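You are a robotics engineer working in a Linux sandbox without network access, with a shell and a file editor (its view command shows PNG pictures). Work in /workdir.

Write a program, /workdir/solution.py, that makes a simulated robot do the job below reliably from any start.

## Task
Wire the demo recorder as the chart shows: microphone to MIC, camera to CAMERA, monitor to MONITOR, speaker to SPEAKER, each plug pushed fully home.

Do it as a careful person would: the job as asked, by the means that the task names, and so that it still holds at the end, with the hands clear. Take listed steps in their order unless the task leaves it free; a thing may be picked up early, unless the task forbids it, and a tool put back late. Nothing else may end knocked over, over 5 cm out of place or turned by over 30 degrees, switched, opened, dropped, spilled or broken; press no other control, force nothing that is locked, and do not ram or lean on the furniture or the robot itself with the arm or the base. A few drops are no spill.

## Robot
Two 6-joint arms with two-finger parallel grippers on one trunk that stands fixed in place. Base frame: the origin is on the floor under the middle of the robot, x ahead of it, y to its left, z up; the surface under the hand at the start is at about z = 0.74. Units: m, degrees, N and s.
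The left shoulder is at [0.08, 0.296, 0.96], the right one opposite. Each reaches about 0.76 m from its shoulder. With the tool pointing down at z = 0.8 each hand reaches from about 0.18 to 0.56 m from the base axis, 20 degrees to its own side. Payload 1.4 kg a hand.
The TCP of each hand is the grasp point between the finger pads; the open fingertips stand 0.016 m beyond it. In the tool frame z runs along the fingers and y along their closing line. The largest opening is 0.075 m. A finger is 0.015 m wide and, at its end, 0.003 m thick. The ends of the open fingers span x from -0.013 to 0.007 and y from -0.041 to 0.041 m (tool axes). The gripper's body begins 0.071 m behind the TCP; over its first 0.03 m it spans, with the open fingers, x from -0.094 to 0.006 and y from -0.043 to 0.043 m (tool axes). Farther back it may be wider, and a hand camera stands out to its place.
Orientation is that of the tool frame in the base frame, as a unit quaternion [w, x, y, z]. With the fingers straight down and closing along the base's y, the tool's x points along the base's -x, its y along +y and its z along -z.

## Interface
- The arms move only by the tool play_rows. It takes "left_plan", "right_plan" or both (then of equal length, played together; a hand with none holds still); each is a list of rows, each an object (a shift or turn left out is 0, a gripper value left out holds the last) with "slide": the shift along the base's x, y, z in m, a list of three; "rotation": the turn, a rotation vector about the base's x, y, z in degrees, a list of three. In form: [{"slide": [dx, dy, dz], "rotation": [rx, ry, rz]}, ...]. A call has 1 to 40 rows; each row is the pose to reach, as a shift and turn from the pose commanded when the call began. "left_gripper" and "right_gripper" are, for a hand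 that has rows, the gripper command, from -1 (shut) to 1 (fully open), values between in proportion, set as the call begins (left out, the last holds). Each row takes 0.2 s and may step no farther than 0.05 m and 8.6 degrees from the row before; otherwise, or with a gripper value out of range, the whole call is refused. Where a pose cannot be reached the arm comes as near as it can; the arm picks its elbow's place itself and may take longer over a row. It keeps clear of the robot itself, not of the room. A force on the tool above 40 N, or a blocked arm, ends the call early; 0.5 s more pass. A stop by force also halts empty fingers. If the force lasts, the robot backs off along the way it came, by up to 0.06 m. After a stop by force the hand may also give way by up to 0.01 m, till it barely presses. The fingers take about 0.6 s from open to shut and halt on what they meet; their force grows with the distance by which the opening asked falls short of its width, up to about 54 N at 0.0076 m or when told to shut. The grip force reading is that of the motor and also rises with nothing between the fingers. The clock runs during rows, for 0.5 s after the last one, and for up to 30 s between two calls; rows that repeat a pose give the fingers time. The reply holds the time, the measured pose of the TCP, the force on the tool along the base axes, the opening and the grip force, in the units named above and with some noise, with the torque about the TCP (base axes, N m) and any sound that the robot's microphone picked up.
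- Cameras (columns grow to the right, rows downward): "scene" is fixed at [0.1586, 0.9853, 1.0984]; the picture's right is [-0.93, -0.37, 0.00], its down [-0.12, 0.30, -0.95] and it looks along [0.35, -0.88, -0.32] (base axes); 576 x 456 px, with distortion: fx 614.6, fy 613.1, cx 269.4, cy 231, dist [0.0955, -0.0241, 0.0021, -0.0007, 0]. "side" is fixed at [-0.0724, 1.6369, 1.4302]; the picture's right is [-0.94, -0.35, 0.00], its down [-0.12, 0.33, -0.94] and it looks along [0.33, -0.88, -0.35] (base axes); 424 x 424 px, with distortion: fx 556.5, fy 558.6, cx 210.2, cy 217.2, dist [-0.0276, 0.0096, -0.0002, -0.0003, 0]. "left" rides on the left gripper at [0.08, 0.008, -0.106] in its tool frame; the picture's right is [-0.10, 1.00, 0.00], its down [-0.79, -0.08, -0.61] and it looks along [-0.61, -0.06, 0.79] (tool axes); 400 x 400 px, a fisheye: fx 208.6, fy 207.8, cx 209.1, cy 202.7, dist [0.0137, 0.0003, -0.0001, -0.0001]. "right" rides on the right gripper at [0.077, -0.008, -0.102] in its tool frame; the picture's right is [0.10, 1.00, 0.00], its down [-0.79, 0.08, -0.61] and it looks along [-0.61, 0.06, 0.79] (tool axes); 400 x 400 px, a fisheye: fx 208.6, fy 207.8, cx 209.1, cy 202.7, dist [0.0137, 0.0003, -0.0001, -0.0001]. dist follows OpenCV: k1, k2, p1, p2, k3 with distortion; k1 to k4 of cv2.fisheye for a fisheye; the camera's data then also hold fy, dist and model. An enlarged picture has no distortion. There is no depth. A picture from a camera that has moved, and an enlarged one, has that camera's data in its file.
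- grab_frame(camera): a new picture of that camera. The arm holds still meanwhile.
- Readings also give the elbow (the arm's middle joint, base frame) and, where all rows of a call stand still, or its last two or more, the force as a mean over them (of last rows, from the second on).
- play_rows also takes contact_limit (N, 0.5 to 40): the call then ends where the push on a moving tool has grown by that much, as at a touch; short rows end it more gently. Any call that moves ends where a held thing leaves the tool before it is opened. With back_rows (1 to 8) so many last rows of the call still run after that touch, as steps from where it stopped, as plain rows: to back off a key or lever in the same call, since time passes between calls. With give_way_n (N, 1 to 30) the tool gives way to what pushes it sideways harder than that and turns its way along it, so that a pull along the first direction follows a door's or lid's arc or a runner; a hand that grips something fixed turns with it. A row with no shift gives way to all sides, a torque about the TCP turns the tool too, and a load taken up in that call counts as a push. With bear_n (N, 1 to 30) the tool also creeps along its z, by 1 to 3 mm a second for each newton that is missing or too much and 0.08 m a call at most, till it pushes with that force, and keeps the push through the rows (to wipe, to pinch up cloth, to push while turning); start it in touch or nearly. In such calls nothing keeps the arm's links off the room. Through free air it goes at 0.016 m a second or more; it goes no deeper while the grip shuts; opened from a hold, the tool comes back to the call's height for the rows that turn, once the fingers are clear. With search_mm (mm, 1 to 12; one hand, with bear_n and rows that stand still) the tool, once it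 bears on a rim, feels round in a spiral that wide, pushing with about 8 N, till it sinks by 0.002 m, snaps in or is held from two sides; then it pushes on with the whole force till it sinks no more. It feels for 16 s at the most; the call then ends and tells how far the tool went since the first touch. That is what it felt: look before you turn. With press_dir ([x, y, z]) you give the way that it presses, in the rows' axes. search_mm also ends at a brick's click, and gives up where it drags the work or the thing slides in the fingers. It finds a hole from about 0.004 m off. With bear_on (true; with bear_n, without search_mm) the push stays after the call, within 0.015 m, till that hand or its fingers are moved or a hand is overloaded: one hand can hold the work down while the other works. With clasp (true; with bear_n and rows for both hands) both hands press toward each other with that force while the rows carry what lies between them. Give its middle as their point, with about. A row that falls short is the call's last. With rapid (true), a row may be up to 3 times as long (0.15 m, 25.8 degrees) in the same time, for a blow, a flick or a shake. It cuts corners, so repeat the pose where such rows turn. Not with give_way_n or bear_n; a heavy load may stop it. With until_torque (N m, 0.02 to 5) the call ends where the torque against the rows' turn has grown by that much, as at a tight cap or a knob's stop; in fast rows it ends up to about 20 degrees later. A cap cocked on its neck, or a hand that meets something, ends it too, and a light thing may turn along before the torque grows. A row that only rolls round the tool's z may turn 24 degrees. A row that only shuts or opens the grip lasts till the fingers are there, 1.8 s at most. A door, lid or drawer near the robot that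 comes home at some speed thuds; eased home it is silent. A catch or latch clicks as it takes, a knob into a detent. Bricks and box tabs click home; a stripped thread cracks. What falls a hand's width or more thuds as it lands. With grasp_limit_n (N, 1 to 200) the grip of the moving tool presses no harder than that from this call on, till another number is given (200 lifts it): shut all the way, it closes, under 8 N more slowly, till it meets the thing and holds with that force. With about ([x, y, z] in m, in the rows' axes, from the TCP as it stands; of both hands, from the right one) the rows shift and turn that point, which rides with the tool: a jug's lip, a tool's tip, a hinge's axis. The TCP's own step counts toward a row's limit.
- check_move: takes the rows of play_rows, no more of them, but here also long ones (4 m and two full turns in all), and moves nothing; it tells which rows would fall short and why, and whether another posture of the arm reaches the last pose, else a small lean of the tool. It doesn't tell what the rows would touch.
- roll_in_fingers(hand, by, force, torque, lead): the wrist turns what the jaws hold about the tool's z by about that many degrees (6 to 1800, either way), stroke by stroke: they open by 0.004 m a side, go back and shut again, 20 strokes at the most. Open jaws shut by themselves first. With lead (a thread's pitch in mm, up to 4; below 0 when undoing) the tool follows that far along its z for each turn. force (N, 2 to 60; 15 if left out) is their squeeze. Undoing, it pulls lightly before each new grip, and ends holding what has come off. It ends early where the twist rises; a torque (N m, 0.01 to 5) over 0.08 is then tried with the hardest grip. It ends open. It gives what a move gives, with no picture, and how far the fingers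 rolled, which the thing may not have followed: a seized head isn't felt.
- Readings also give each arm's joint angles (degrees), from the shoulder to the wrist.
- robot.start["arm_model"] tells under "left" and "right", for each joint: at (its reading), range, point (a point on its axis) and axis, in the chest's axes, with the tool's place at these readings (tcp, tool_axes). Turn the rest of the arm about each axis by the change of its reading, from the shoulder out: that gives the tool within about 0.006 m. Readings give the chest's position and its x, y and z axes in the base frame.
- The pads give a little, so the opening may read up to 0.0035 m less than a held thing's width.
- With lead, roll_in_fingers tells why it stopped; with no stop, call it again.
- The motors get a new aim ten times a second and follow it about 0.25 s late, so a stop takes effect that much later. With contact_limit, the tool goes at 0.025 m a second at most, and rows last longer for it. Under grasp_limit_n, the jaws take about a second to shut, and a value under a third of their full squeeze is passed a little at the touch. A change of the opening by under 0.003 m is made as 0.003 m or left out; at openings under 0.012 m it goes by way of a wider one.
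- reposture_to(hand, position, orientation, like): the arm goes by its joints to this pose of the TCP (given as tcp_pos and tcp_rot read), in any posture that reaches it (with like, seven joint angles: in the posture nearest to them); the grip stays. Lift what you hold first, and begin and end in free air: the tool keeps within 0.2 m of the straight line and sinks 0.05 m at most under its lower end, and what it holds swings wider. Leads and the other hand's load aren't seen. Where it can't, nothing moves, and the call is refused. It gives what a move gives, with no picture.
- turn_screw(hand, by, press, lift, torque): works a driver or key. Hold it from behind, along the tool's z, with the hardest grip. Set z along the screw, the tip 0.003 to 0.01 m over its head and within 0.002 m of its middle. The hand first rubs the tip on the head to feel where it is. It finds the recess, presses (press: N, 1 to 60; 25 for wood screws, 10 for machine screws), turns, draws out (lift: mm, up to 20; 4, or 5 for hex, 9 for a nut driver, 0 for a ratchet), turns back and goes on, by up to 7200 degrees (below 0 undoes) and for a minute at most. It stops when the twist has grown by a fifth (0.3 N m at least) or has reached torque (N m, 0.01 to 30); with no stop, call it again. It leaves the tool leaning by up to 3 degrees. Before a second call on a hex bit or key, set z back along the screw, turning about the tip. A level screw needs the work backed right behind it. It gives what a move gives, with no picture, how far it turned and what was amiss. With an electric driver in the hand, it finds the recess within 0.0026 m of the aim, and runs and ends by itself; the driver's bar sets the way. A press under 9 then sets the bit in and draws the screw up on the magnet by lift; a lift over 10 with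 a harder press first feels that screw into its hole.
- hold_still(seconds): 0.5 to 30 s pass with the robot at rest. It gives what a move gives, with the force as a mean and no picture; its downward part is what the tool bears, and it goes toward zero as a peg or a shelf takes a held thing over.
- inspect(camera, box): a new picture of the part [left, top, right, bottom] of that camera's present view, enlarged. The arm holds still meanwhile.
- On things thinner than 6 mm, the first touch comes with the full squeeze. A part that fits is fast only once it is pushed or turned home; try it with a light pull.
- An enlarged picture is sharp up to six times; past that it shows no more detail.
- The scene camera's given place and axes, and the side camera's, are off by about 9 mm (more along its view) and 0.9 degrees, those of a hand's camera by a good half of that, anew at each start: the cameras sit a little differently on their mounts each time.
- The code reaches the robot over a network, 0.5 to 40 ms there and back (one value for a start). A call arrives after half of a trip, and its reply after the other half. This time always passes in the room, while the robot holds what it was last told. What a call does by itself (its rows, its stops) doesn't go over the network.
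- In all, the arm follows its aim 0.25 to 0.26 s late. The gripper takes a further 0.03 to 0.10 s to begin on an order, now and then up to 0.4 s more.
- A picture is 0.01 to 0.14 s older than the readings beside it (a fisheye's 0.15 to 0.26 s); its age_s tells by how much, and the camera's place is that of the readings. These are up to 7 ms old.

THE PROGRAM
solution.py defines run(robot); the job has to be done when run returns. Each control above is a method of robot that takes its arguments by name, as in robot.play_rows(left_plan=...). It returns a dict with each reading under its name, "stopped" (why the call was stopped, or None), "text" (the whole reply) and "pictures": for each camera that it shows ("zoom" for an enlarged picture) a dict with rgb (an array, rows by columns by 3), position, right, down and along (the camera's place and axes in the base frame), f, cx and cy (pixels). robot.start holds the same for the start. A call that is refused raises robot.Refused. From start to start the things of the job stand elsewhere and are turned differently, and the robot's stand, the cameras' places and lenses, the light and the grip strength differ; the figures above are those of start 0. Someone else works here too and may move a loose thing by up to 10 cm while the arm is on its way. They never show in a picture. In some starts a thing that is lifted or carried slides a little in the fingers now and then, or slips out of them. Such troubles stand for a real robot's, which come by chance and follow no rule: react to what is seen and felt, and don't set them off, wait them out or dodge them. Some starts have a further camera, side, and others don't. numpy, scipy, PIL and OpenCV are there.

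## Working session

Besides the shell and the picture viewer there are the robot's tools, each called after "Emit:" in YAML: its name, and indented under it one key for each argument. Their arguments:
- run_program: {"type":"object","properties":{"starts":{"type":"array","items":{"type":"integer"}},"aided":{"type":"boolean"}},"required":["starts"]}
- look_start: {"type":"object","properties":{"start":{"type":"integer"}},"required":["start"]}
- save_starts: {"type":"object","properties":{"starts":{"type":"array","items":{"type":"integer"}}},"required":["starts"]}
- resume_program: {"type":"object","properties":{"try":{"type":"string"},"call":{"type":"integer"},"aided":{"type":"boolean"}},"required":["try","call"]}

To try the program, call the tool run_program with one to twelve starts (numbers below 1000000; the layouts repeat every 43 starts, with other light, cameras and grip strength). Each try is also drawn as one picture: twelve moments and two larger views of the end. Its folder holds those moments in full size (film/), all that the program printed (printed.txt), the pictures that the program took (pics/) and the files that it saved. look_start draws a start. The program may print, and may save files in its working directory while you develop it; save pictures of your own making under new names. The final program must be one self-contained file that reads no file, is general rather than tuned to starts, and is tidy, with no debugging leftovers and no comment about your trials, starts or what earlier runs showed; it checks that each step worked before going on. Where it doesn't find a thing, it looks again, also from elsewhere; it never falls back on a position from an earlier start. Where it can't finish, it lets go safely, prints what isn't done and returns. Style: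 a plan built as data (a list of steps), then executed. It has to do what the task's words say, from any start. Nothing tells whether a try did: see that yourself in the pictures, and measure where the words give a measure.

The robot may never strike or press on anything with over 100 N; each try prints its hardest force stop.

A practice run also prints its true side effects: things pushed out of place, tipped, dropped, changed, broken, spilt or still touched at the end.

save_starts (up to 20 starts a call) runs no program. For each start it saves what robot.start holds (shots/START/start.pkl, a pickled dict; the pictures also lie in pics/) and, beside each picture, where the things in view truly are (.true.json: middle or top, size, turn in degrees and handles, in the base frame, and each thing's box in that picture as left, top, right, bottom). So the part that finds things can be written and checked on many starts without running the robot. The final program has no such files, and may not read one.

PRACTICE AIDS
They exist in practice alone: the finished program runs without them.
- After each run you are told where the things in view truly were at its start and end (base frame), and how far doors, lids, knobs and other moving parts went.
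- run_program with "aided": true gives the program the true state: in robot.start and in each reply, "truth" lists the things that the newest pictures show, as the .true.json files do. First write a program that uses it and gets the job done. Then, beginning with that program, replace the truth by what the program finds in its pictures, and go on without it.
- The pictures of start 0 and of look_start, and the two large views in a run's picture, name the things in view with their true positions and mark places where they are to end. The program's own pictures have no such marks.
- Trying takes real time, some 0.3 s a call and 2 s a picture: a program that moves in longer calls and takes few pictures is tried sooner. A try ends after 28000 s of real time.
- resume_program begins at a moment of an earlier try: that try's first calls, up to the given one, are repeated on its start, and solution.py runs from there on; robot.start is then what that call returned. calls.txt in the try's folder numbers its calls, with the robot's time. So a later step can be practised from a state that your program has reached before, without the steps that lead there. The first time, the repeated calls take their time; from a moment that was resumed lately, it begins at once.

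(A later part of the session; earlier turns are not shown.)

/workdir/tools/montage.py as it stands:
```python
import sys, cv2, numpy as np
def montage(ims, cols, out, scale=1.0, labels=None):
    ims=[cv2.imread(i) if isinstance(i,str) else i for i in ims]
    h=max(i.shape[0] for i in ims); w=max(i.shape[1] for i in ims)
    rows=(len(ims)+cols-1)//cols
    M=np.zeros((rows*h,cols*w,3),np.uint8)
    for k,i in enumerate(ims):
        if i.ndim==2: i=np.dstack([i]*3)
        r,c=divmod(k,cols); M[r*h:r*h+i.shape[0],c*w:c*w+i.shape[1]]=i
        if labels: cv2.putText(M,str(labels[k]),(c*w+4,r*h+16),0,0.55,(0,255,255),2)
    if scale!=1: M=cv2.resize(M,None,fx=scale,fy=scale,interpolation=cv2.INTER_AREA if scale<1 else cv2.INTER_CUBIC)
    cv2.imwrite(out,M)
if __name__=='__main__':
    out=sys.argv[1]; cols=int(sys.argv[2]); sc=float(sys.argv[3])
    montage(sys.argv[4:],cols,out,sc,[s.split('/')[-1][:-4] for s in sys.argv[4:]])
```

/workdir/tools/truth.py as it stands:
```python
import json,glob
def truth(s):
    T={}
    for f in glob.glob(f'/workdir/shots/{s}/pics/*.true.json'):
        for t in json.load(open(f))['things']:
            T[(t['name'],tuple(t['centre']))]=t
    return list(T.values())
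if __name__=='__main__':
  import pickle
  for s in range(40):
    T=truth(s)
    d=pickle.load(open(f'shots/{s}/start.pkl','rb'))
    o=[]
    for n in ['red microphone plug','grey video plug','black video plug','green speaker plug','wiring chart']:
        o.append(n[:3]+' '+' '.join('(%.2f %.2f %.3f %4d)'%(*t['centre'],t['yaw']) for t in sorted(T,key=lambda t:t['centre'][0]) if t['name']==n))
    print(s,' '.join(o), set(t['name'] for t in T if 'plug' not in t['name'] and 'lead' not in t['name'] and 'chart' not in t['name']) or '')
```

View /workdir/out/m1.png

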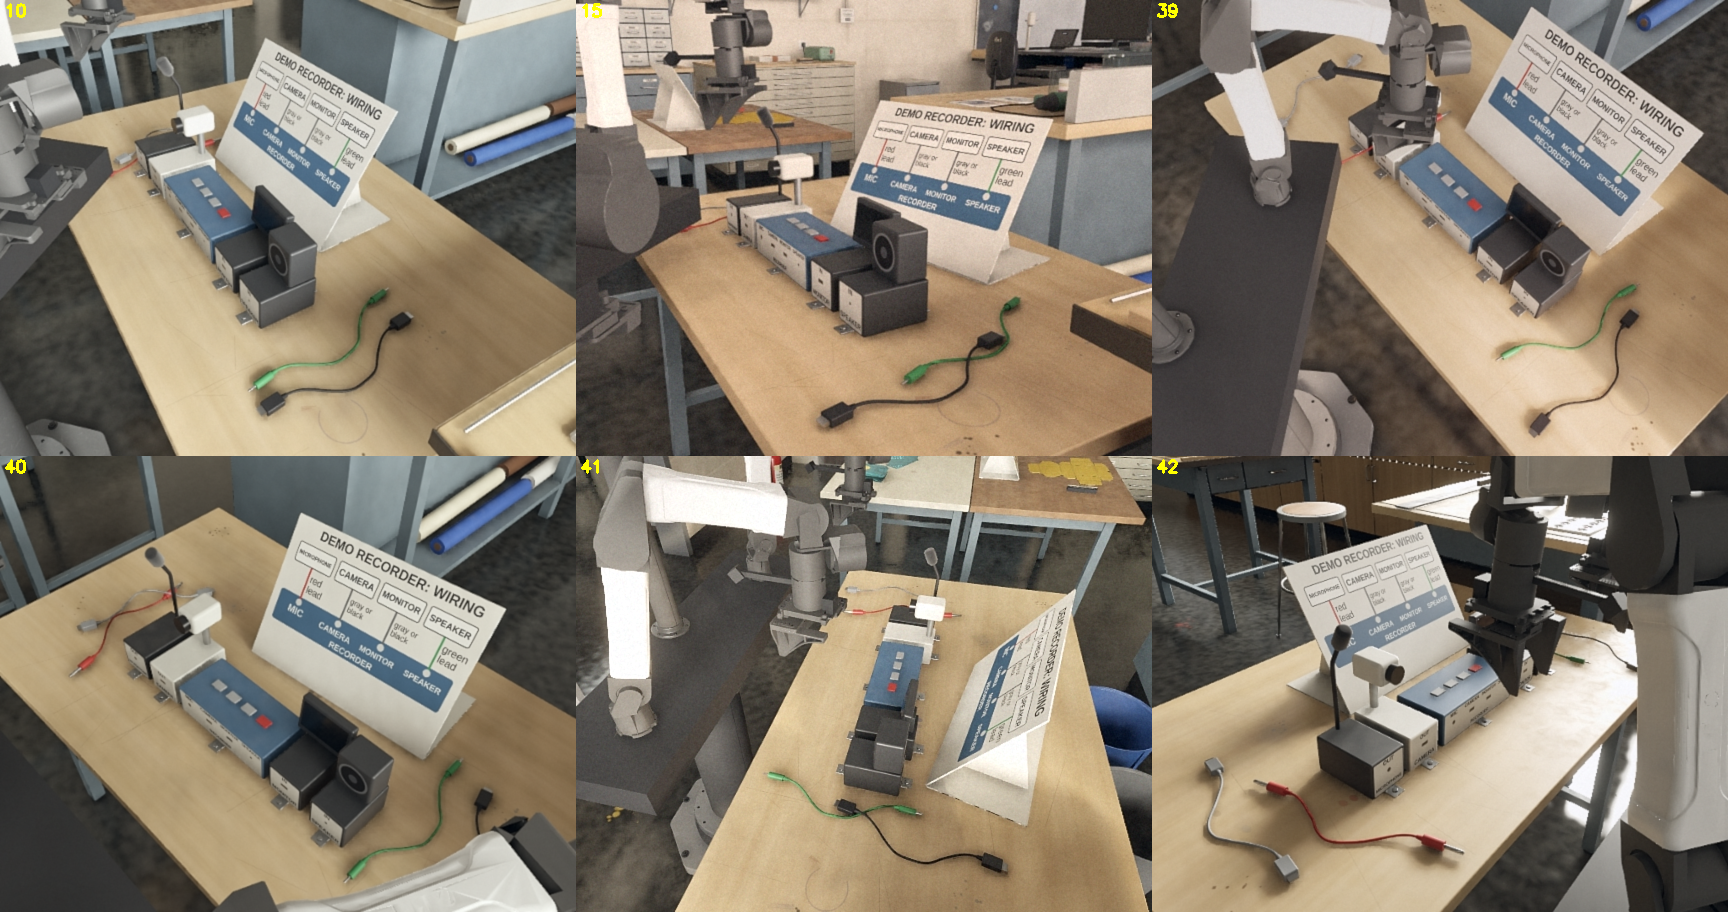

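```bash
cd /workdir; mkdir -p dev; cat > dev/base.py <<'E'
import numpy as np, cv2, pickle, time
from scipy.spatial.transform import Rotation as Rot
def rotv(v): return Rot.from_rotvec(v).as_matrix()
def rlog(R): return Rot.from_matrix(R).as_rotvec()
def quat(q): return Rot.from_quat([q[1],q[2],q[3],q[0]]).as_matrix()
def rz(d): return rotv([0,0,np.radians(d)])
def ry(d): return rotv([0,np.radians(d),0])
def rx(d): return rotv([np.radians(d),0,0])
DOWN=np.diag([-1.,1,-1])
def toolR(heading,tilt=0): return rz(heading)@ry(-tilt)@DOWN
class Kin:
    def __init__(s,m,chest=(0,0,0.96)):
        idx=[0,1,3,4,5,6]
        s.at=np.array(m['at'])[idx]; s.rng=np.array(m['range'])[idx]
        s.pt=np.array(m['point'])[idx]+chest; s.ax=np.array(m['axis'])[idx]
        s.ax/=np.linalg.norm(s.ax,axis=1)[:,None]
        s.tcp=np.array(m['tcp'])+chest; s.R=np.array(m['tool_axes']).T
    def fk(s,q):
        R=np.eye(3); t=np.zeros(3); P=[];A=[]
        for i in range(6):
            P.append(R@s.pt[i]+t); A.append(R@s.ax[i])
            Ri=cv2.Rodrigues(s.ax[i]*np.radians(q[i]-s.at[i]))[0]
            t=R@(s.pt[i]-Ri@s.pt[i])+t; R=R@Ri
        return R@s.tcp+t, R@s.R, np.array(P), np.array(A)
    def ik(s,p,R,q0=None,n=40):
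        q=np.array(s.at if q0 is None else q0,float)
        for _ in range(n):
            pp,RR,P,A=s.fk(q)
            e=np.r_[p-pp,0.2*cv2.Rodrigues(R@RR.T)[0].ravel()]
            if np.linalg.norm(e)<1e-4: break
            J=np.vstack([np.cross(A,pp-P).T,0.2*A.T])
            dq=np.degrees(np.linalg.solve(J.T@J+1e-4*np.eye(6),J.T@e))
            dq*=min(1,25/np.abs(dq).max())
            q=np.clip(q+dq,s.rng[:,0],s.rng[:,1])
        return q,np.linalg.norm(e)
E
cat > solution.py <<'E'
import os,sys
E
cat dev/base.py >> solution.py
cat >> solution.py <<'E'
LOG=[]
def run(robot):
    print(os.getcwd(), os.listdir('.'))
    last=dict(robot.start)
    cmd={h:[np.array(last[h+'_tcp_pos']),toolR(0)] for h in('left','right')}
    def move(h,p,R,**k):
        p0,R0=cmd[h]; d=np.array(p)-p0; w=np.degrees(rlog(R@R0.T))
        n=max(2,int(np.ceil(max(np.linalg.norm(d)/0.03,np.linalg.norm(w)/6))))
        rows=[dict(slide=list(d*(i+1)/n),rotation=list(w*(i+1)/n)) for i in range(n)]
        t=time.time()
        r=robot.play_rows(**{h+'_plan':rows+rows[-1:]},**k)
        cmd[h]=[np.array(p,float),R]
        print('move',h,p,time.time()-t,list(r['pictures'])); print(r['text'])
        last.update(r); LOG.append(('move',r))
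    def pic(h):
        t=time.time(); r=robot.grab_frame(camera=h); LOG.append(('pic',r)); print('pic',time.time()-t, r['text'], r.keys())
    def zoom(h,box):
        t=time.time(); r=robot.inspect(camera=h,box=box); LOG.append(('zoom',r)); print('zoom',time.time()-t, r['text'],{k:(v if k!='rgb' else v.shape) for k,v in r['pictures']['zoom'].items()})
    move('left',[0.33,0.12,0.88],toolR(0,25))
    pic('left'); zoom('left',[100,100,300,300])
    move('left',[0.36,0.12,0.80],toolR(0,25))
    pic('left'); zoom('left',[140,120,280,260]); zoom('left',[175,160,245,230])
    move('left',[0.36,0.25,0.80],toolR(0,25))
    pic('left'); zoom('left',[140,120,280,260])
    move('left',[0.30,0.45,0.90],toolR(0,0))
    move('left',[0.30,0.49,0.80],toolR(0,0))
    pic('left'); zoom('left',[140,120,280,260])
    move('right',[0.30,-0.1,0.90],toolR(0,25))
    move('right',[0.36,-0.1,0.80],toolR(0,25))
    pic('right'); zoom('right',[140,120,280,260])
    pickle.dump(LOG,open('log.pkl','wb'))
E
python3 - <<'E'
import sys; sys.path.insert(0,'dev')
from base import *
d=pickle.load(open('shots/0/start.pkl','rb'))
K=Kin(d['arm_model']['left'])
print(K.fk(K.at)[:2])
for tilt in (0,15,25,35):
  for h in (0,90,-90):
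    xs=[x for x in np.arange(0.1,0.8,0.01) if K.ik(np.array([x,0.3,0.75]),toolR(h,tilt),[0,20,90,60,90,h*-1*0])[1]<1e-3]
    print(tilt,h,(min(xs),max(xs)) if xs else None)
print(K.ik(np.array([0.4,0.3,0.75]),toolR(90,0)))
E
```

```text
(array([0.3167, 0.2355, 0.9823]), array([[-1.    ,  0.0025,  0.    ],
       [ 0.0025,  1.    , -0.0052],
       [ 0.    , -0.0052, -1.    ]]))
0 0 (np.float64(0.12), np.float64(0.5499999999999998))
0 90 (np.float64(0.14999999999999997), np.float64(0.5899999999999997))
0 -90 (np.float64(0.14999999999999997), np.float64(0.5899999999999997))
15 0 (np.float64(0.17999999999999997), np.float64(0.6099999999999998))
15 90 (np.float64(0.15999999999999998), np.float64(0.5899999999999997))
15 -90 (np.float64(0.15999999999999998), np.float64(0.5899999999999997))
25 0 (np.float64(0.22999999999999995), np.float64(0.6499999999999997))
25 90 (np.float64(0.14999999999999997), np.float64(0.5899999999999997))
25 -90 (np.float64(0.14999999999999997), np.float64(0.5899999999999997))
35 0 (np.float64(0.2699999999999999), np.float64(0.6899999999999997))
35 90 (np.float64(0.19999999999999996), np.float64(0.5799999999999997))
35 -90 (np.float64(0.19999999999999996), np.float64(0.5799999999999997))
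(array([ -7.36200577,  35.1189806 , 116.02086229,  28.84344802,
        89.99995729,  82.64047939]), np.float64(8.573263074791204e-05))
```

Emit:
run_program:
  starts: [0]
  aided: true

```text
start 0: the program ran to its end; ended at 14 s after 18 calls; force stops 0; side effects: none; picture: runs/005_start0/film.png
truly, at the start (base frame, m): red microphone lead middle [0.521, 0.453, 0.744]; red microphone plug middle [0.376, 0.438, 0.747], turned 86.0 degrees; red microphone plug middle [0.663, 0.417, 0.747], turned -94.0 degrees; grey video lead middle [0.442, 0.537, 0.743]; grey video plug middle [0.312, 0.5, 0.746], turned 95.0 degrees; grey video plug middle [0.578, 0.524, 0.746], turned -85.0 degrees; black video lead middle [0.49, -0.385, 0.743]; black video plug middle [0.354, -0.389, 0.746], turned 102.0 degrees; black video plug middle [0.615, -0.332, 0.746], turned -78.0 degrees; green speaker lead middle [0.576, -0.308, 0.743]; green speaker plug middle [0.447, -0.268, 0.746], turned 83.0 degrees; green speaker plug middle [0.716, -0.303, 0.746], turned -97.0 degrees; wiring chart middle [0.717, 0.096, 0.873], turned -96.0 degrees
truly, at the end (base frame, m): red microphone lead middle [0.521, 0.453, 0.744]; red microphone plug middle [0.376, 0.438, 0.747], turned 86.0 degrees; red microphone plug middle [0.663, 0.417, 0.747], turned -94.0 degrees; grey video lead middle [0.442, 0.537, 0.743]; grey video plug middle [0.312, 0.5, 0.746], turned 95.0 degrees; grey video plug middle [0.578, 0.524, 0.746], turned -85.0 degrees; black video lead middle [0.49, -0.385, 0.743]; black video plug middle [0.354, -0.389, 0.746], turned 102.0 degrees; black video plug middle [0.615, -0.332, 0.746], turned -78.0 degrees; green speaker lead middle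 [0.576, -0.308, 0.743]; green speaker plug middle [0.447, -0.268, 0.746], turned 83.0 degrees; green speaker plug middle [0.716, -0.303, 0.746], turned -97.0 degrees; wiring chart middle [0.717, 0.096, 0.873], turned -96.0 degrees
 [[1.0, 0.0, 0.0], [0.0, 1.0, 0.0], [0.0, 0.0, 1.0]]
pic 0.8598105907440186 taken dict_keys(['stopped', 'text', 'taken', 'truth', 'pictures'])
zoom 0.6306982040405273 2.61 times; it has an f, cx and cy of its own {'position': array([0.2248, 0.4966, 0.9116]), 'right': array([ 0.0992,  0.9951, -0.0011]), 'down': array([ 0.7773, -0.0768,  0.6245]), 'along': array([ 0.6213, -0.0628, -0.7811]), 'f': 543.6, 'cx': 197.1, 'cy': 238.6, 'age_s': 0.234, 'rgb': (400, 400, 3)}
move right [0.3, -0.1, 0.9] 2.0936384201049805 []
clock: 12.1
left_tcp_pos: [0.3061, 0.4895, 0.8065]
left_tcp_rot: [0.009, 0.002, 1.0, -0.001]
left_force: [0.2, -1.3, 1.2]
left_moment: [-0.02, -0.01, 0.02]
left_width: 0.075
left_finger_force: 0.1
left_joint angles: [-33.4, 26.8, 0.0, 113.0, 39.4, 89.4, -33.6]
left_elbow: [0.176, 0.3758, 1.1961]
right_tcp_pos: [0.2935, -0.1054, 0.8982]
right_tcp_rot: [0.194, -0.003, 0.981, -0.003]
right_force: [-2.6, -3.5, -1.2]
right_moment: [-0.04, 0.1, 0.04]
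right_width: 0.075
right_finger_force: 0.1
right_joint angles: [42.8, 1.9, 0.0, 121.4, 40.0, 105.1, 40.2]
right_elbow: [0.081, -0.28, 1.2238]
right joints allow a turn about the tool's z of: [70.0, -170.0]
chest position: [0.0002, 0.0, 0.9601]
chest axes: [[1.0, 0.0, 0.0], [0.0, 1.0, 0.0], [0.0, 0.0, 1.0]]
move right [0.36, -0.1, 0.8] 1.419797658920288 []
clock: 13.6
left_tcp_pos: [0.306, 0.4895, 0.8064]
left_tcp_rot: [0.009, 0.002, 1.0, -0.001]
left_force: [0.4, 0.5, 1.2]
left_moment: [-0.02, 0.02, 0.05]
left_width: 0.075
left_finger_force: 0.1
left_joint angles: [-33.4, 26.8, 0.0, 113.0, 39.4, 89.4, -33.6]
left_elbow: [0.176, 0.3758, 1.1961]
right_tcp_pos: [0.3565, -0.0999, 0.8022]
right_tcp_rot: [0.207, 0.006, 0.978, -0.003]
right_force: [-1.7, -0.1, 2.5]
right_moment: [-0.03, 0.03, -0.05]
right_width: 0.075
right_finger_force: 0.1
right_joint angles: [36.7, 22.0, 0.0, 122.0, 16.8, 104.4, 35.0]
right_elbow: [0.1551, -0.2289, 1.2048]
right joints allow a turn about the tool's z of: [80.0, -160.0]
chest position: [0.0002, 0.0, 0.9601]
chest axes: [[1.0, 0.0, 0.0], [0.0, 1.0, 0.0], [0.0, 0.0, 1.0]]
pic 0.8040390014648438 taken dict_keys(['stopped', 'text', 'taken', 'truth', 'pictures'])
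zoom 0.5820534229278564 2.61 times; it has an f, cx and cy of its own {'position': array([ 0.2454, -0.1056,  0.8659]), 'right': array([-0.0761,  0.9962, -0.0419]), 'down': array([0.4711, 0.073 , 0.8791]), 'along': array([ 0.8788,  0.0472, -0.4748]), 'f': 543.6, 'cx': 197.1, 'cy': 238.6, 'age_s': 0.244, 'rgb': (400, 400, 3)}
```

```bash
cd /workdir; ls -R runs/005_start0 | head -50; head -c 2500 runs/005_start0/printed.txt; cat runs/005_start0/calls.txt | cut -c1-200; python3 tools/montage.py out/m1.png 4 1 runs/005_start0/pics/0[0-9][1-9]*.png runs/005_start0/pics/010*.png
```

```text
runs/005_start0:
calls.txt
film
film.png
log.pkl
pics
printed.txt
solution.py

runs/005_start0/film:
00_0s.png
01_0s.png
02_5s.png
03_5s.png
04_5s.png
05_5s.png
06_12s.png
07_12s.png
08_12s.png
09_12s.png
10_14s.png
11_14s.png

runs/005_start0/pics:
000_left.json
000_left.png
000_right.json
000_right.png
000_scene.json
000_scene.png
000_side.json
000_side.png
002_left.json
002_left.png
003_zoom.json
003_zoom.png
005_left.json
005_left.png
006_zoom.json
006_zoom.png
007_zoom.json
007_zoom.png
010_left.json
010_left.png
011_zoom.json
011_zoom.png
014_left.json
014_left.png
015_zoom.json
015_zoom.png
/workdir/runs/005_start0 ['.link', 'solution.py', 'printed.txt', 'pics']
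move left [0.33, 0.12, 0.88] 1.3051891326904297 []
clock: 1.9
left_tcp_pos: [0.3307, 0.1182, 0.886]
left_tcp_rot: [0.214, 0.006, 0.977, -0.007]
left_force: [0.7, -0.5, 1.4]
left_moment: [0.04, 0.07, -0.04]
left_width: 0.075
left_finger_force: 0.1
left_joint angles: [36.6, 4.8, 0.0, 121.9, 32.5, 103.6, 33.4]
left_elbow: [0.0938, 0.275, 1.2229]
right_tcp_pos: [0.2858, -0.4215, 0.982]
right_tcp_rot: [-0.008, 0.004, 1.0, 0.002]
right_force: [-0.4, 0.0, -0.5]
right_moment: [0.0, 0.02, -0.03]
right_width: 0.075
right_finger_force: 0.1
right_joint angles: [-24.2, 6.0, 0.0, 98.0, 76.9, 90.2, -23.7]
right_elbow: [0.103, -0.319, 1.2229]
left joints allow a turn about the tool's z of: [160.0, -80.0]
chest position: [0.0002, 0.0, 0.9601]
chest axes: [[1.0, 0.0, 0.0], [0.0, 1.0, 0.0], [0.0, 0.0, 1.0]]
pic 0.9027812480926514 taken dict_keys(['stopped', 'text', 'taken', 'truth', 'pictures'])
zoom 0.6304528713226318 1.66 times; it has an f, cx and cy of its own {'position': array([0.2144, 0.1278, 0.9491]), 'right': array([0.1022, 0.9943, 0.0292]), 'down': array([ 0.4566, -0.073 ,  0.8866]), 'along': array([ 0.8837, -0.0773, -0.4615]), 'f': 346.4, 'cx': 220.9, 'cy': 206.2, 'age_s': 0.215, 'rgb': (400, 400, 3)}
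move left [0.36, 0.12, 0.8] 0.9319097995758057 []
clock: 3.3
left_tcp_pos: [0.3604, 0.1174, 0.8054]
left_tcp_rot: [0.218, -0.001, 0.976, -0.002]
left_force: [-0.2, -0.9, 2.5]
left_moment: [0.05, 0.03, 0.0]
left_width: 0.075
left_finger_force: 0.0
left_joint angles: [34.1, 19.4, 0.0, 125.4, 13.8, 103.7, 31.5]
left_elbow: [0.149, 0.2401, 1.209]
right_tcp_pos: [0.2858, -0.4215, 0.982]
right_tcp_rot: [-0.008, 0.004, 1.0, 0.002]
right_force: [-0.3, 0.1, 0.4]
right_moment: [-0.03, 0.01, -0.01]
right_width: 0.075
right_finger_force: 0.0
right_joint angles: [-24.2, 6.0, 0.0, 98.0, 76.9, 90.2, -23.7]
right_elbow: [0.103, -0.319, 1.2229]
left joints allow a turn about the tool's z of: [160.0, -90.0]
chest position: [0.0002, 0.0, 0.9601]
chest axes: [[1.0, 0.0, 0.0], [0.0, 1.0, 0.0], [0.0, 0.0, 1.0]]
pic 0.7593245506286621 taken dict_keys(['stopped', 'text', 'taken', 'truth', 'pictures'])
zoom 0.5975384712219238 2.61 times; it has an f, cx and cy of its own {'position': array([0.2431, 0.1248, 0.8673]), 'right': array([0.0878, 0.9954, 0.0378]), 'down': array([ 0.4501, -0.0735,  0.8899]), 'along': array([ 0.8886, -0.0611, -0.4545]), 'f': 543.6, 'cx': 197.1, 'cy': 238.6, 'age_s': 0.224, 'rgb': (400, 400, 3)}
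1 1.9 s play_rows
2 1.9 s grab_frame
3 2.0 s inspect
4 3.3 s play_rows
5 3.3 s grab_frame
6 3.3 s inspect
7 3.3 s inspect
8 5.1 s play_rows
9 5.1 s grab_frame
10 5.1 s inspect
11 7.4 s play_rows
12 8.9 s play_rows
13 8.9 s grab_frame
14 8.9 s inspect
15 12.1 s play_rows
16 13.6 s play_rows
17 13.6 s grab_frame
18 13.6 s inspect
```

View /workdir/out/m1.png

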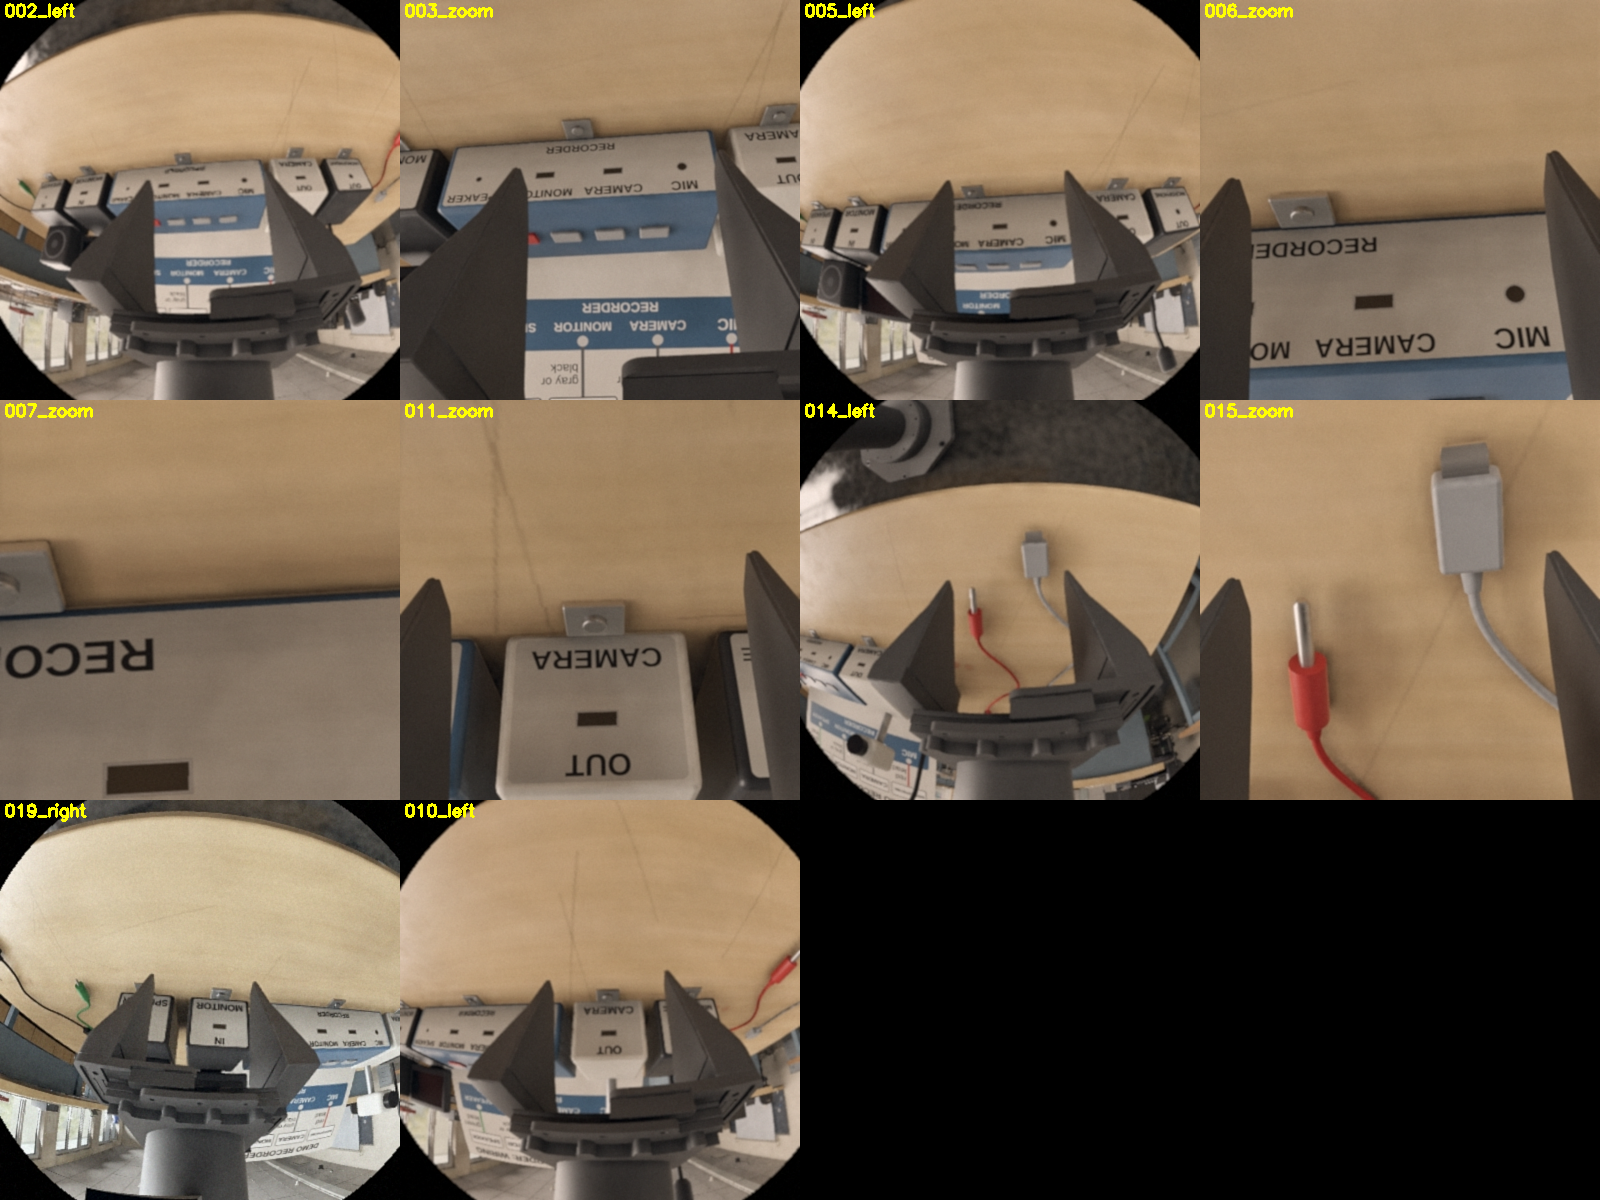

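```bash
cd /workdir; cat >> dev/base.py <<'E'
class View:
    def __init__(s,pic):
        s.rgb=pic['rgb']; s.p=np.array(pic['position'],float)
        R=np.array([pic['right'],pic['down'],pic['along']],float).T
        u,_,vt=np.linalg.svd(R); s.R=u@vt
        s.f=np.array([pic['f'],pic.get('fy',pic['f'])]); s.c=np.array([pic['cx'],pic['cy']])
        s.model=pic.get('model'); s.k=np.array(pic.get('dist',[0]*5),float)
    def local(s,P): return (np.asarray(P)-s.p)@s.R
    def pix(s,Q):
        if s.model=='fisheye':
            r=np.hypot(Q[...,0],Q[...,1])+1e-12; t=np.arctan2(r,Q[...,2]); k=s.k
            xy=Q[...,:2]*(t*(1+k[0]*t**2+k[1]*t**4+k[2]*t**6+k[3]*t**8)/r)[...,None]
        else:
            xy=Q[...,:2]/np.maximum(Q[...,2:],1e-6)
            if s.model:
                k=s.k; x,y=xy[...,0],xy[...,1]; r2=np.minimum(x*x+y*y,2); g=1+k[0]*r2+k[1]*r2**2+k[4]*r2**3
                xy=np.stack([x*g+2*k[2]*x*y+k[3]*(r2+2*x*x),y*g+k[2]*(r2+2*y*y)+2*k[3]*x*y],-1)
        return xy*s.f+s.c
    def project(s,P): return s.pix(s.local(P))
    def ray(s,uv):
        xy=(np.asarray(uv,float)-s.c)/s.f
        if s.model=='fisheye':
            d=np.linalg.norm(xy,axis=-1)+1e-12; t=d.copy(); k=s.k
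            for _ in range(6): t=d/(1+k[0]*t**2+k[1]*t**4+k[2]*t**6+k[3]*t**8)
            q=np.concatenate([xy*(np.sin(t)/d)[...,None],np.cos(t)[...,None]],-1)
        else:
            q=np.concatenate([xy,np.ones_like(xy[...,:1])],-1)
            for _ in range(6 if s.model else 0): q[...,:2]+=(np.asarray(uv)-s.pix(q))/s.f
            q/=np.linalg.norm(q,axis=-1,keepdims=True)
        return q@s.R.T
    def onz(s,uv,z):
        d=s.ray(uv); return s.p+d*((z-s.p[2])/d[...,2:])
    def sample(s,P,img=None):
        uv=s.project(P).astype(np.float32)
        return cv2.remap(s.rgb if img is None else img,uv[...,0],uv[...,1],cv2.INTER_CUBIC)
E
python3 - <<'E'
import sys; sys.path.insert(0,'dev'); sys.path.insert(0,'tools')
from base import *
from montage import montage
ims=[]
for s in (8,17,21,31):
    d=pickle.load(open(f'shots/{s}/start.pkl','rb'))
    v=View(d['pictures']['scene'])
    X,Y=np.meshgrid(np.arange(0.68,0.18,-0.001),np.arange(0.42,-0.42,-0.001),indexing='ij')
    im=v.sample(np.dstack([X,Y,0*X+0.80]))[...,::-1].copy()
    for y in np.arange(-0.4,0.41,0.1): cv2.putText(im,'|%.1f'%y,(int((0.42-y)*1000)-1,495),0,0.4,(0,255,255))
    for x in np.arange(0.2,0.68,0.1): cv2.putText(im,'-%.1f'%x,(0,int((0.68-x)*1000)+4),0,0.4,(0,255,255))
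    ims.append(im)
montage(ims,2,'out/m1.png',1,(8,17,21,31))
E
```

```text
(no output)
```

View /workdir/out/m1.png

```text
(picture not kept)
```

```bash
cd /workdir
cat dev/base.py > solution.py
cat >> solution.py <<'E'
LOG=[]
def run(robot):
    last=dict(robot.start)
    cmd={h:[np.array(last[h+'_tcp_pos']),toolR(0)] for h in('left','right')}
    def move(h,p,R,**k):
        p0,R0=cmd[h]; d=np.array(p)-p0; w=np.degrees(rlog(R@R0.T))
        n=max(2,int(np.ceil(max(np.linalg.norm(d)/0.03,np.linalg.norm(w)/6))))
        rows=[dict(slide=list(d*(i+1)/n),rotation=list(w*(i+1)/n)) for i in range(n)]
        r=robot.play_rows(**{h+'_plan':rows+rows[-1:]*3},**k)
        cmd[h]=[np.array(p,float),R]
        last.update(r); LOG.append(('move',r,h,cmd[h]))
    def pic(h):
        r=robot.grab_frame(camera=h); LOG.append(('pic',r,h))
    def zoom(h,box):
        r=robot.inspect(camera=h,box=box); LOG.append(('zoom',r,h))
    for h,ys in (('left',[0.36,0.31,0.26,0.21,0.16,0.11,0.06]),('right',[0.11,0.06,0.01,-0.04,-0.09,-0.14,-0.19])):
        for y in ys:
            if h=='right' and y==0.11: move(h,[0.3,-0.1,0.95],toolR(0,30))
            move(h,[0.40,y,0.785],toolR(0,35))
            pic(h); zoom(h,[160,165,260,265]); zoom(h,[120,130,300,310])
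        for y in ys[::-2]:
            move(h,[0.44,y,0.86],toolR(0,35))
            pic(h); zoom(h,[130,70,290,230])
        move(h,[0.3,0.42 if h=='left' else -0.4,0.95],toolR(0,30))
    pickle.dump(LOG,open('log.pkl','wb'))
E
```

```text
(no output)
```

Emit:
run_program:
  starts: [0]
  aided: true

```text
start 0: the program ran to its end; ended at 51 s after 83 calls; force stops 0; side effects: none; picture: runs/006_start0/film.png
truly, at the start (base frame, m): red microphone lead middle [0.521, 0.453, 0.744]; red microphone plug middle [0.376, 0.438, 0.747], turned 86.0 degrees; red microphone plug middle [0.663, 0.417, 0.747], turned -94.0 degrees; grey video lead middle [0.442, 0.537, 0.743]; grey video plug middle [0.312, 0.5, 0.746], turned 95.0 degrees; grey video plug middle [0.578, 0.524, 0.746], turned -85.0 degrees; black video lead middle [0.49, -0.385, 0.743]; black video plug middle [0.354, -0.389, 0.746], turned 102.0 degrees; black video plug middle [0.615, -0.332, 0.746], turned -78.0 degrees; green speaker lead middle [0.576, -0.308, 0.743]; green speaker plug middle [0.447, -0.268, 0.746], turned 83.0 degrees; green speaker plug middle [0.716, -0.303, 0.746], turned -97.0 degrees; wiring chart middle [0.717, 0.096, 0.873], turned -96.0 degrees
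truly, at the end (base frame, m): red microphone lead middle [0.521, 0.453, 0.744]; red microphone plug middle [0.376, 0.438, 0.747], turned 86.0 degrees; red microphone plug middle [0.663, 0.417, 0.747], turned -94.0 degrees; grey video lead middle [0.442, 0.537, 0.743]; grey video plug middle [0.312, 0.5, 0.746], turned 95.0 degrees; grey video plug middle [0.578, 0.524, 0.746], turned -85.0 degrees; black video lead middle [0.49, -0.385, 0.743]; black video plug middle [0.354, -0.389, 0.746], turned 102.0 degrees; black video plug middle [0.615, -0.332, 0.746], turned -78.0 degrees; green speaker lead middle [0.576, -0.308, 0.743]; green speaker plug middle [0.447, -0.268, 0.746], turned 83.0 degrees; green speaker plug middle [0.716, -0.303, 0.746], turned -97.0 degrees
```

```bash
cd /workdir; python3 - <<'E'
import sys; sys.path.insert(0,'dev'); sys.path.insert(0,'tools')
from base import *
from montage import montage
L=pickle.load(open('runs/006_start0/log.pkl','rb'))
ims=[];lab=[]
for i,e in enumerate(L):
    if e[0]=='move':
        r=e[1];h=e[2]
        print(i,h,np.round(1000*(np.array(r[h+'_tcp_pos'])-e[3][0]),1),np.round(np.degrees(rlog(quat(r[h+'_tcp_rot'])@e[3][1].T)),1),r[h+'_force'],r['stopped'])
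    if e[0]=='zoom' and L[i-1][0]=='zoom' or (e[0]=='zoom' and L[i+1][0]=='move'):
        ims.append(e[1]['pictures']['zoom']['rgb'][::-1,::-1,::-1].copy()); lab.append(i)
montage(ims,6,'out/m1.png',0.72,lab)
E
```

```text
0 left [ 2.5 -0.3  4.3] [ 0.1 -0.2  0. ] [0.0, -1.8, 1.5] None
4 left [1.7 1.2 0.6] [-0.2  0.7 -0.6] [2.0, 1.0, 0.4] None
8 left [-0.2  1.8  0.2] [-0.2  0.4 -0.5] [-0.2, 1.2, 0.5] None
12 left [-0.7  1.3  3.5] [-0.4 -0.4 -0.6] [-1.8, 2.0, 1.1] None
16 left [-1.3  0.3  3.6] [-0.5 -0.2 -0.8] [-3.4, 1.9, 1.6] None
20 left [-0.6  1.1  2.6] [-0.7 -0.3 -0.7] [-2.3, 3.2, 1.3] None
24 left [0.7 0.8 3.9] [-0.9 -0.3 -0.9] [-2.1, 2.8, 0.6] None
28 left [ -4.    0.9 -11.3] [ 0.7  0.7 -0.2] [-1.0, 0.2, -2.3] None
31 left [-1.4 -1.7 -5.2] [0.5 1.  0. ] [4.3, -2.0, -0.7] None
34 left [-1.  -0.8 -4.4] [0.2 1.1 0.2] [4.7, -1.9, -0.9] None
37 left [-4.4 -1.3 -5.1] [-0.1  0.8  0.1] [-1.9, -1.3, -0.7] None
40 left [ 0.3 -1.4 -6. ] [-0.2  0.7 -0.1] [1.6, -1.4, -2.4] None
41 right [-8.  -7.6 -3.7] [-0.4  2.2  0.1] [-1.8, -3.4, -1.1] None
42 right [ 0.2 -1.8  5.5] [1.2 0.9 0.4] [-3.3, -6.8, 0.7] None
46 right [-1.5 -2.4 -7.3] [-0.7  1.4 -0.8] [2.9, 4.5, -1.4] None
50 right [-0.2 -1.6 -8.5] [-0.8  1.6 -1. ] [3.3, 4.1, -1.6] None
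54 right [-0.5 -1.6 -8.2] [-0.7  1.8 -0.9] [3.7, 3.9, -1.5] None
58 right [-2.7 -0.5 -8.9] [-0.6  1.9 -0.9] [3.1, 3.2, -1.5] None
62 right [-3.2 -0.8 -7.9] [-0.3  2.  -0.8] [3.9, 2.6, -2.2] None
66 right [-3.6 -0.3 -5.9] [-0.   2.1 -0.7] [3.1, 2.2, -2.0] None
70 right [ -3.8   0.5 -10.5] [ 0.1  1.6 -0.7] [-0.8, 0.9, -2.2] None
73 right [-2.  -0.1  2.7] [1.1 0.6 0.3] [-4.5, -3.1, -0.2] None
76 right [0.3 1.  1.8] [1.1 0.8 0.2] [-3.5, -5.4, -0.5] None
79 right [0.1 0.1 6.9] [1.5 0.9 0.3] [-5.0, -8.8, -0.2] None
82 right [-3.6  2.  -3.3] [ 0.1  0.9 -0.9] [-1.7, 2.5, -2.3] None
```

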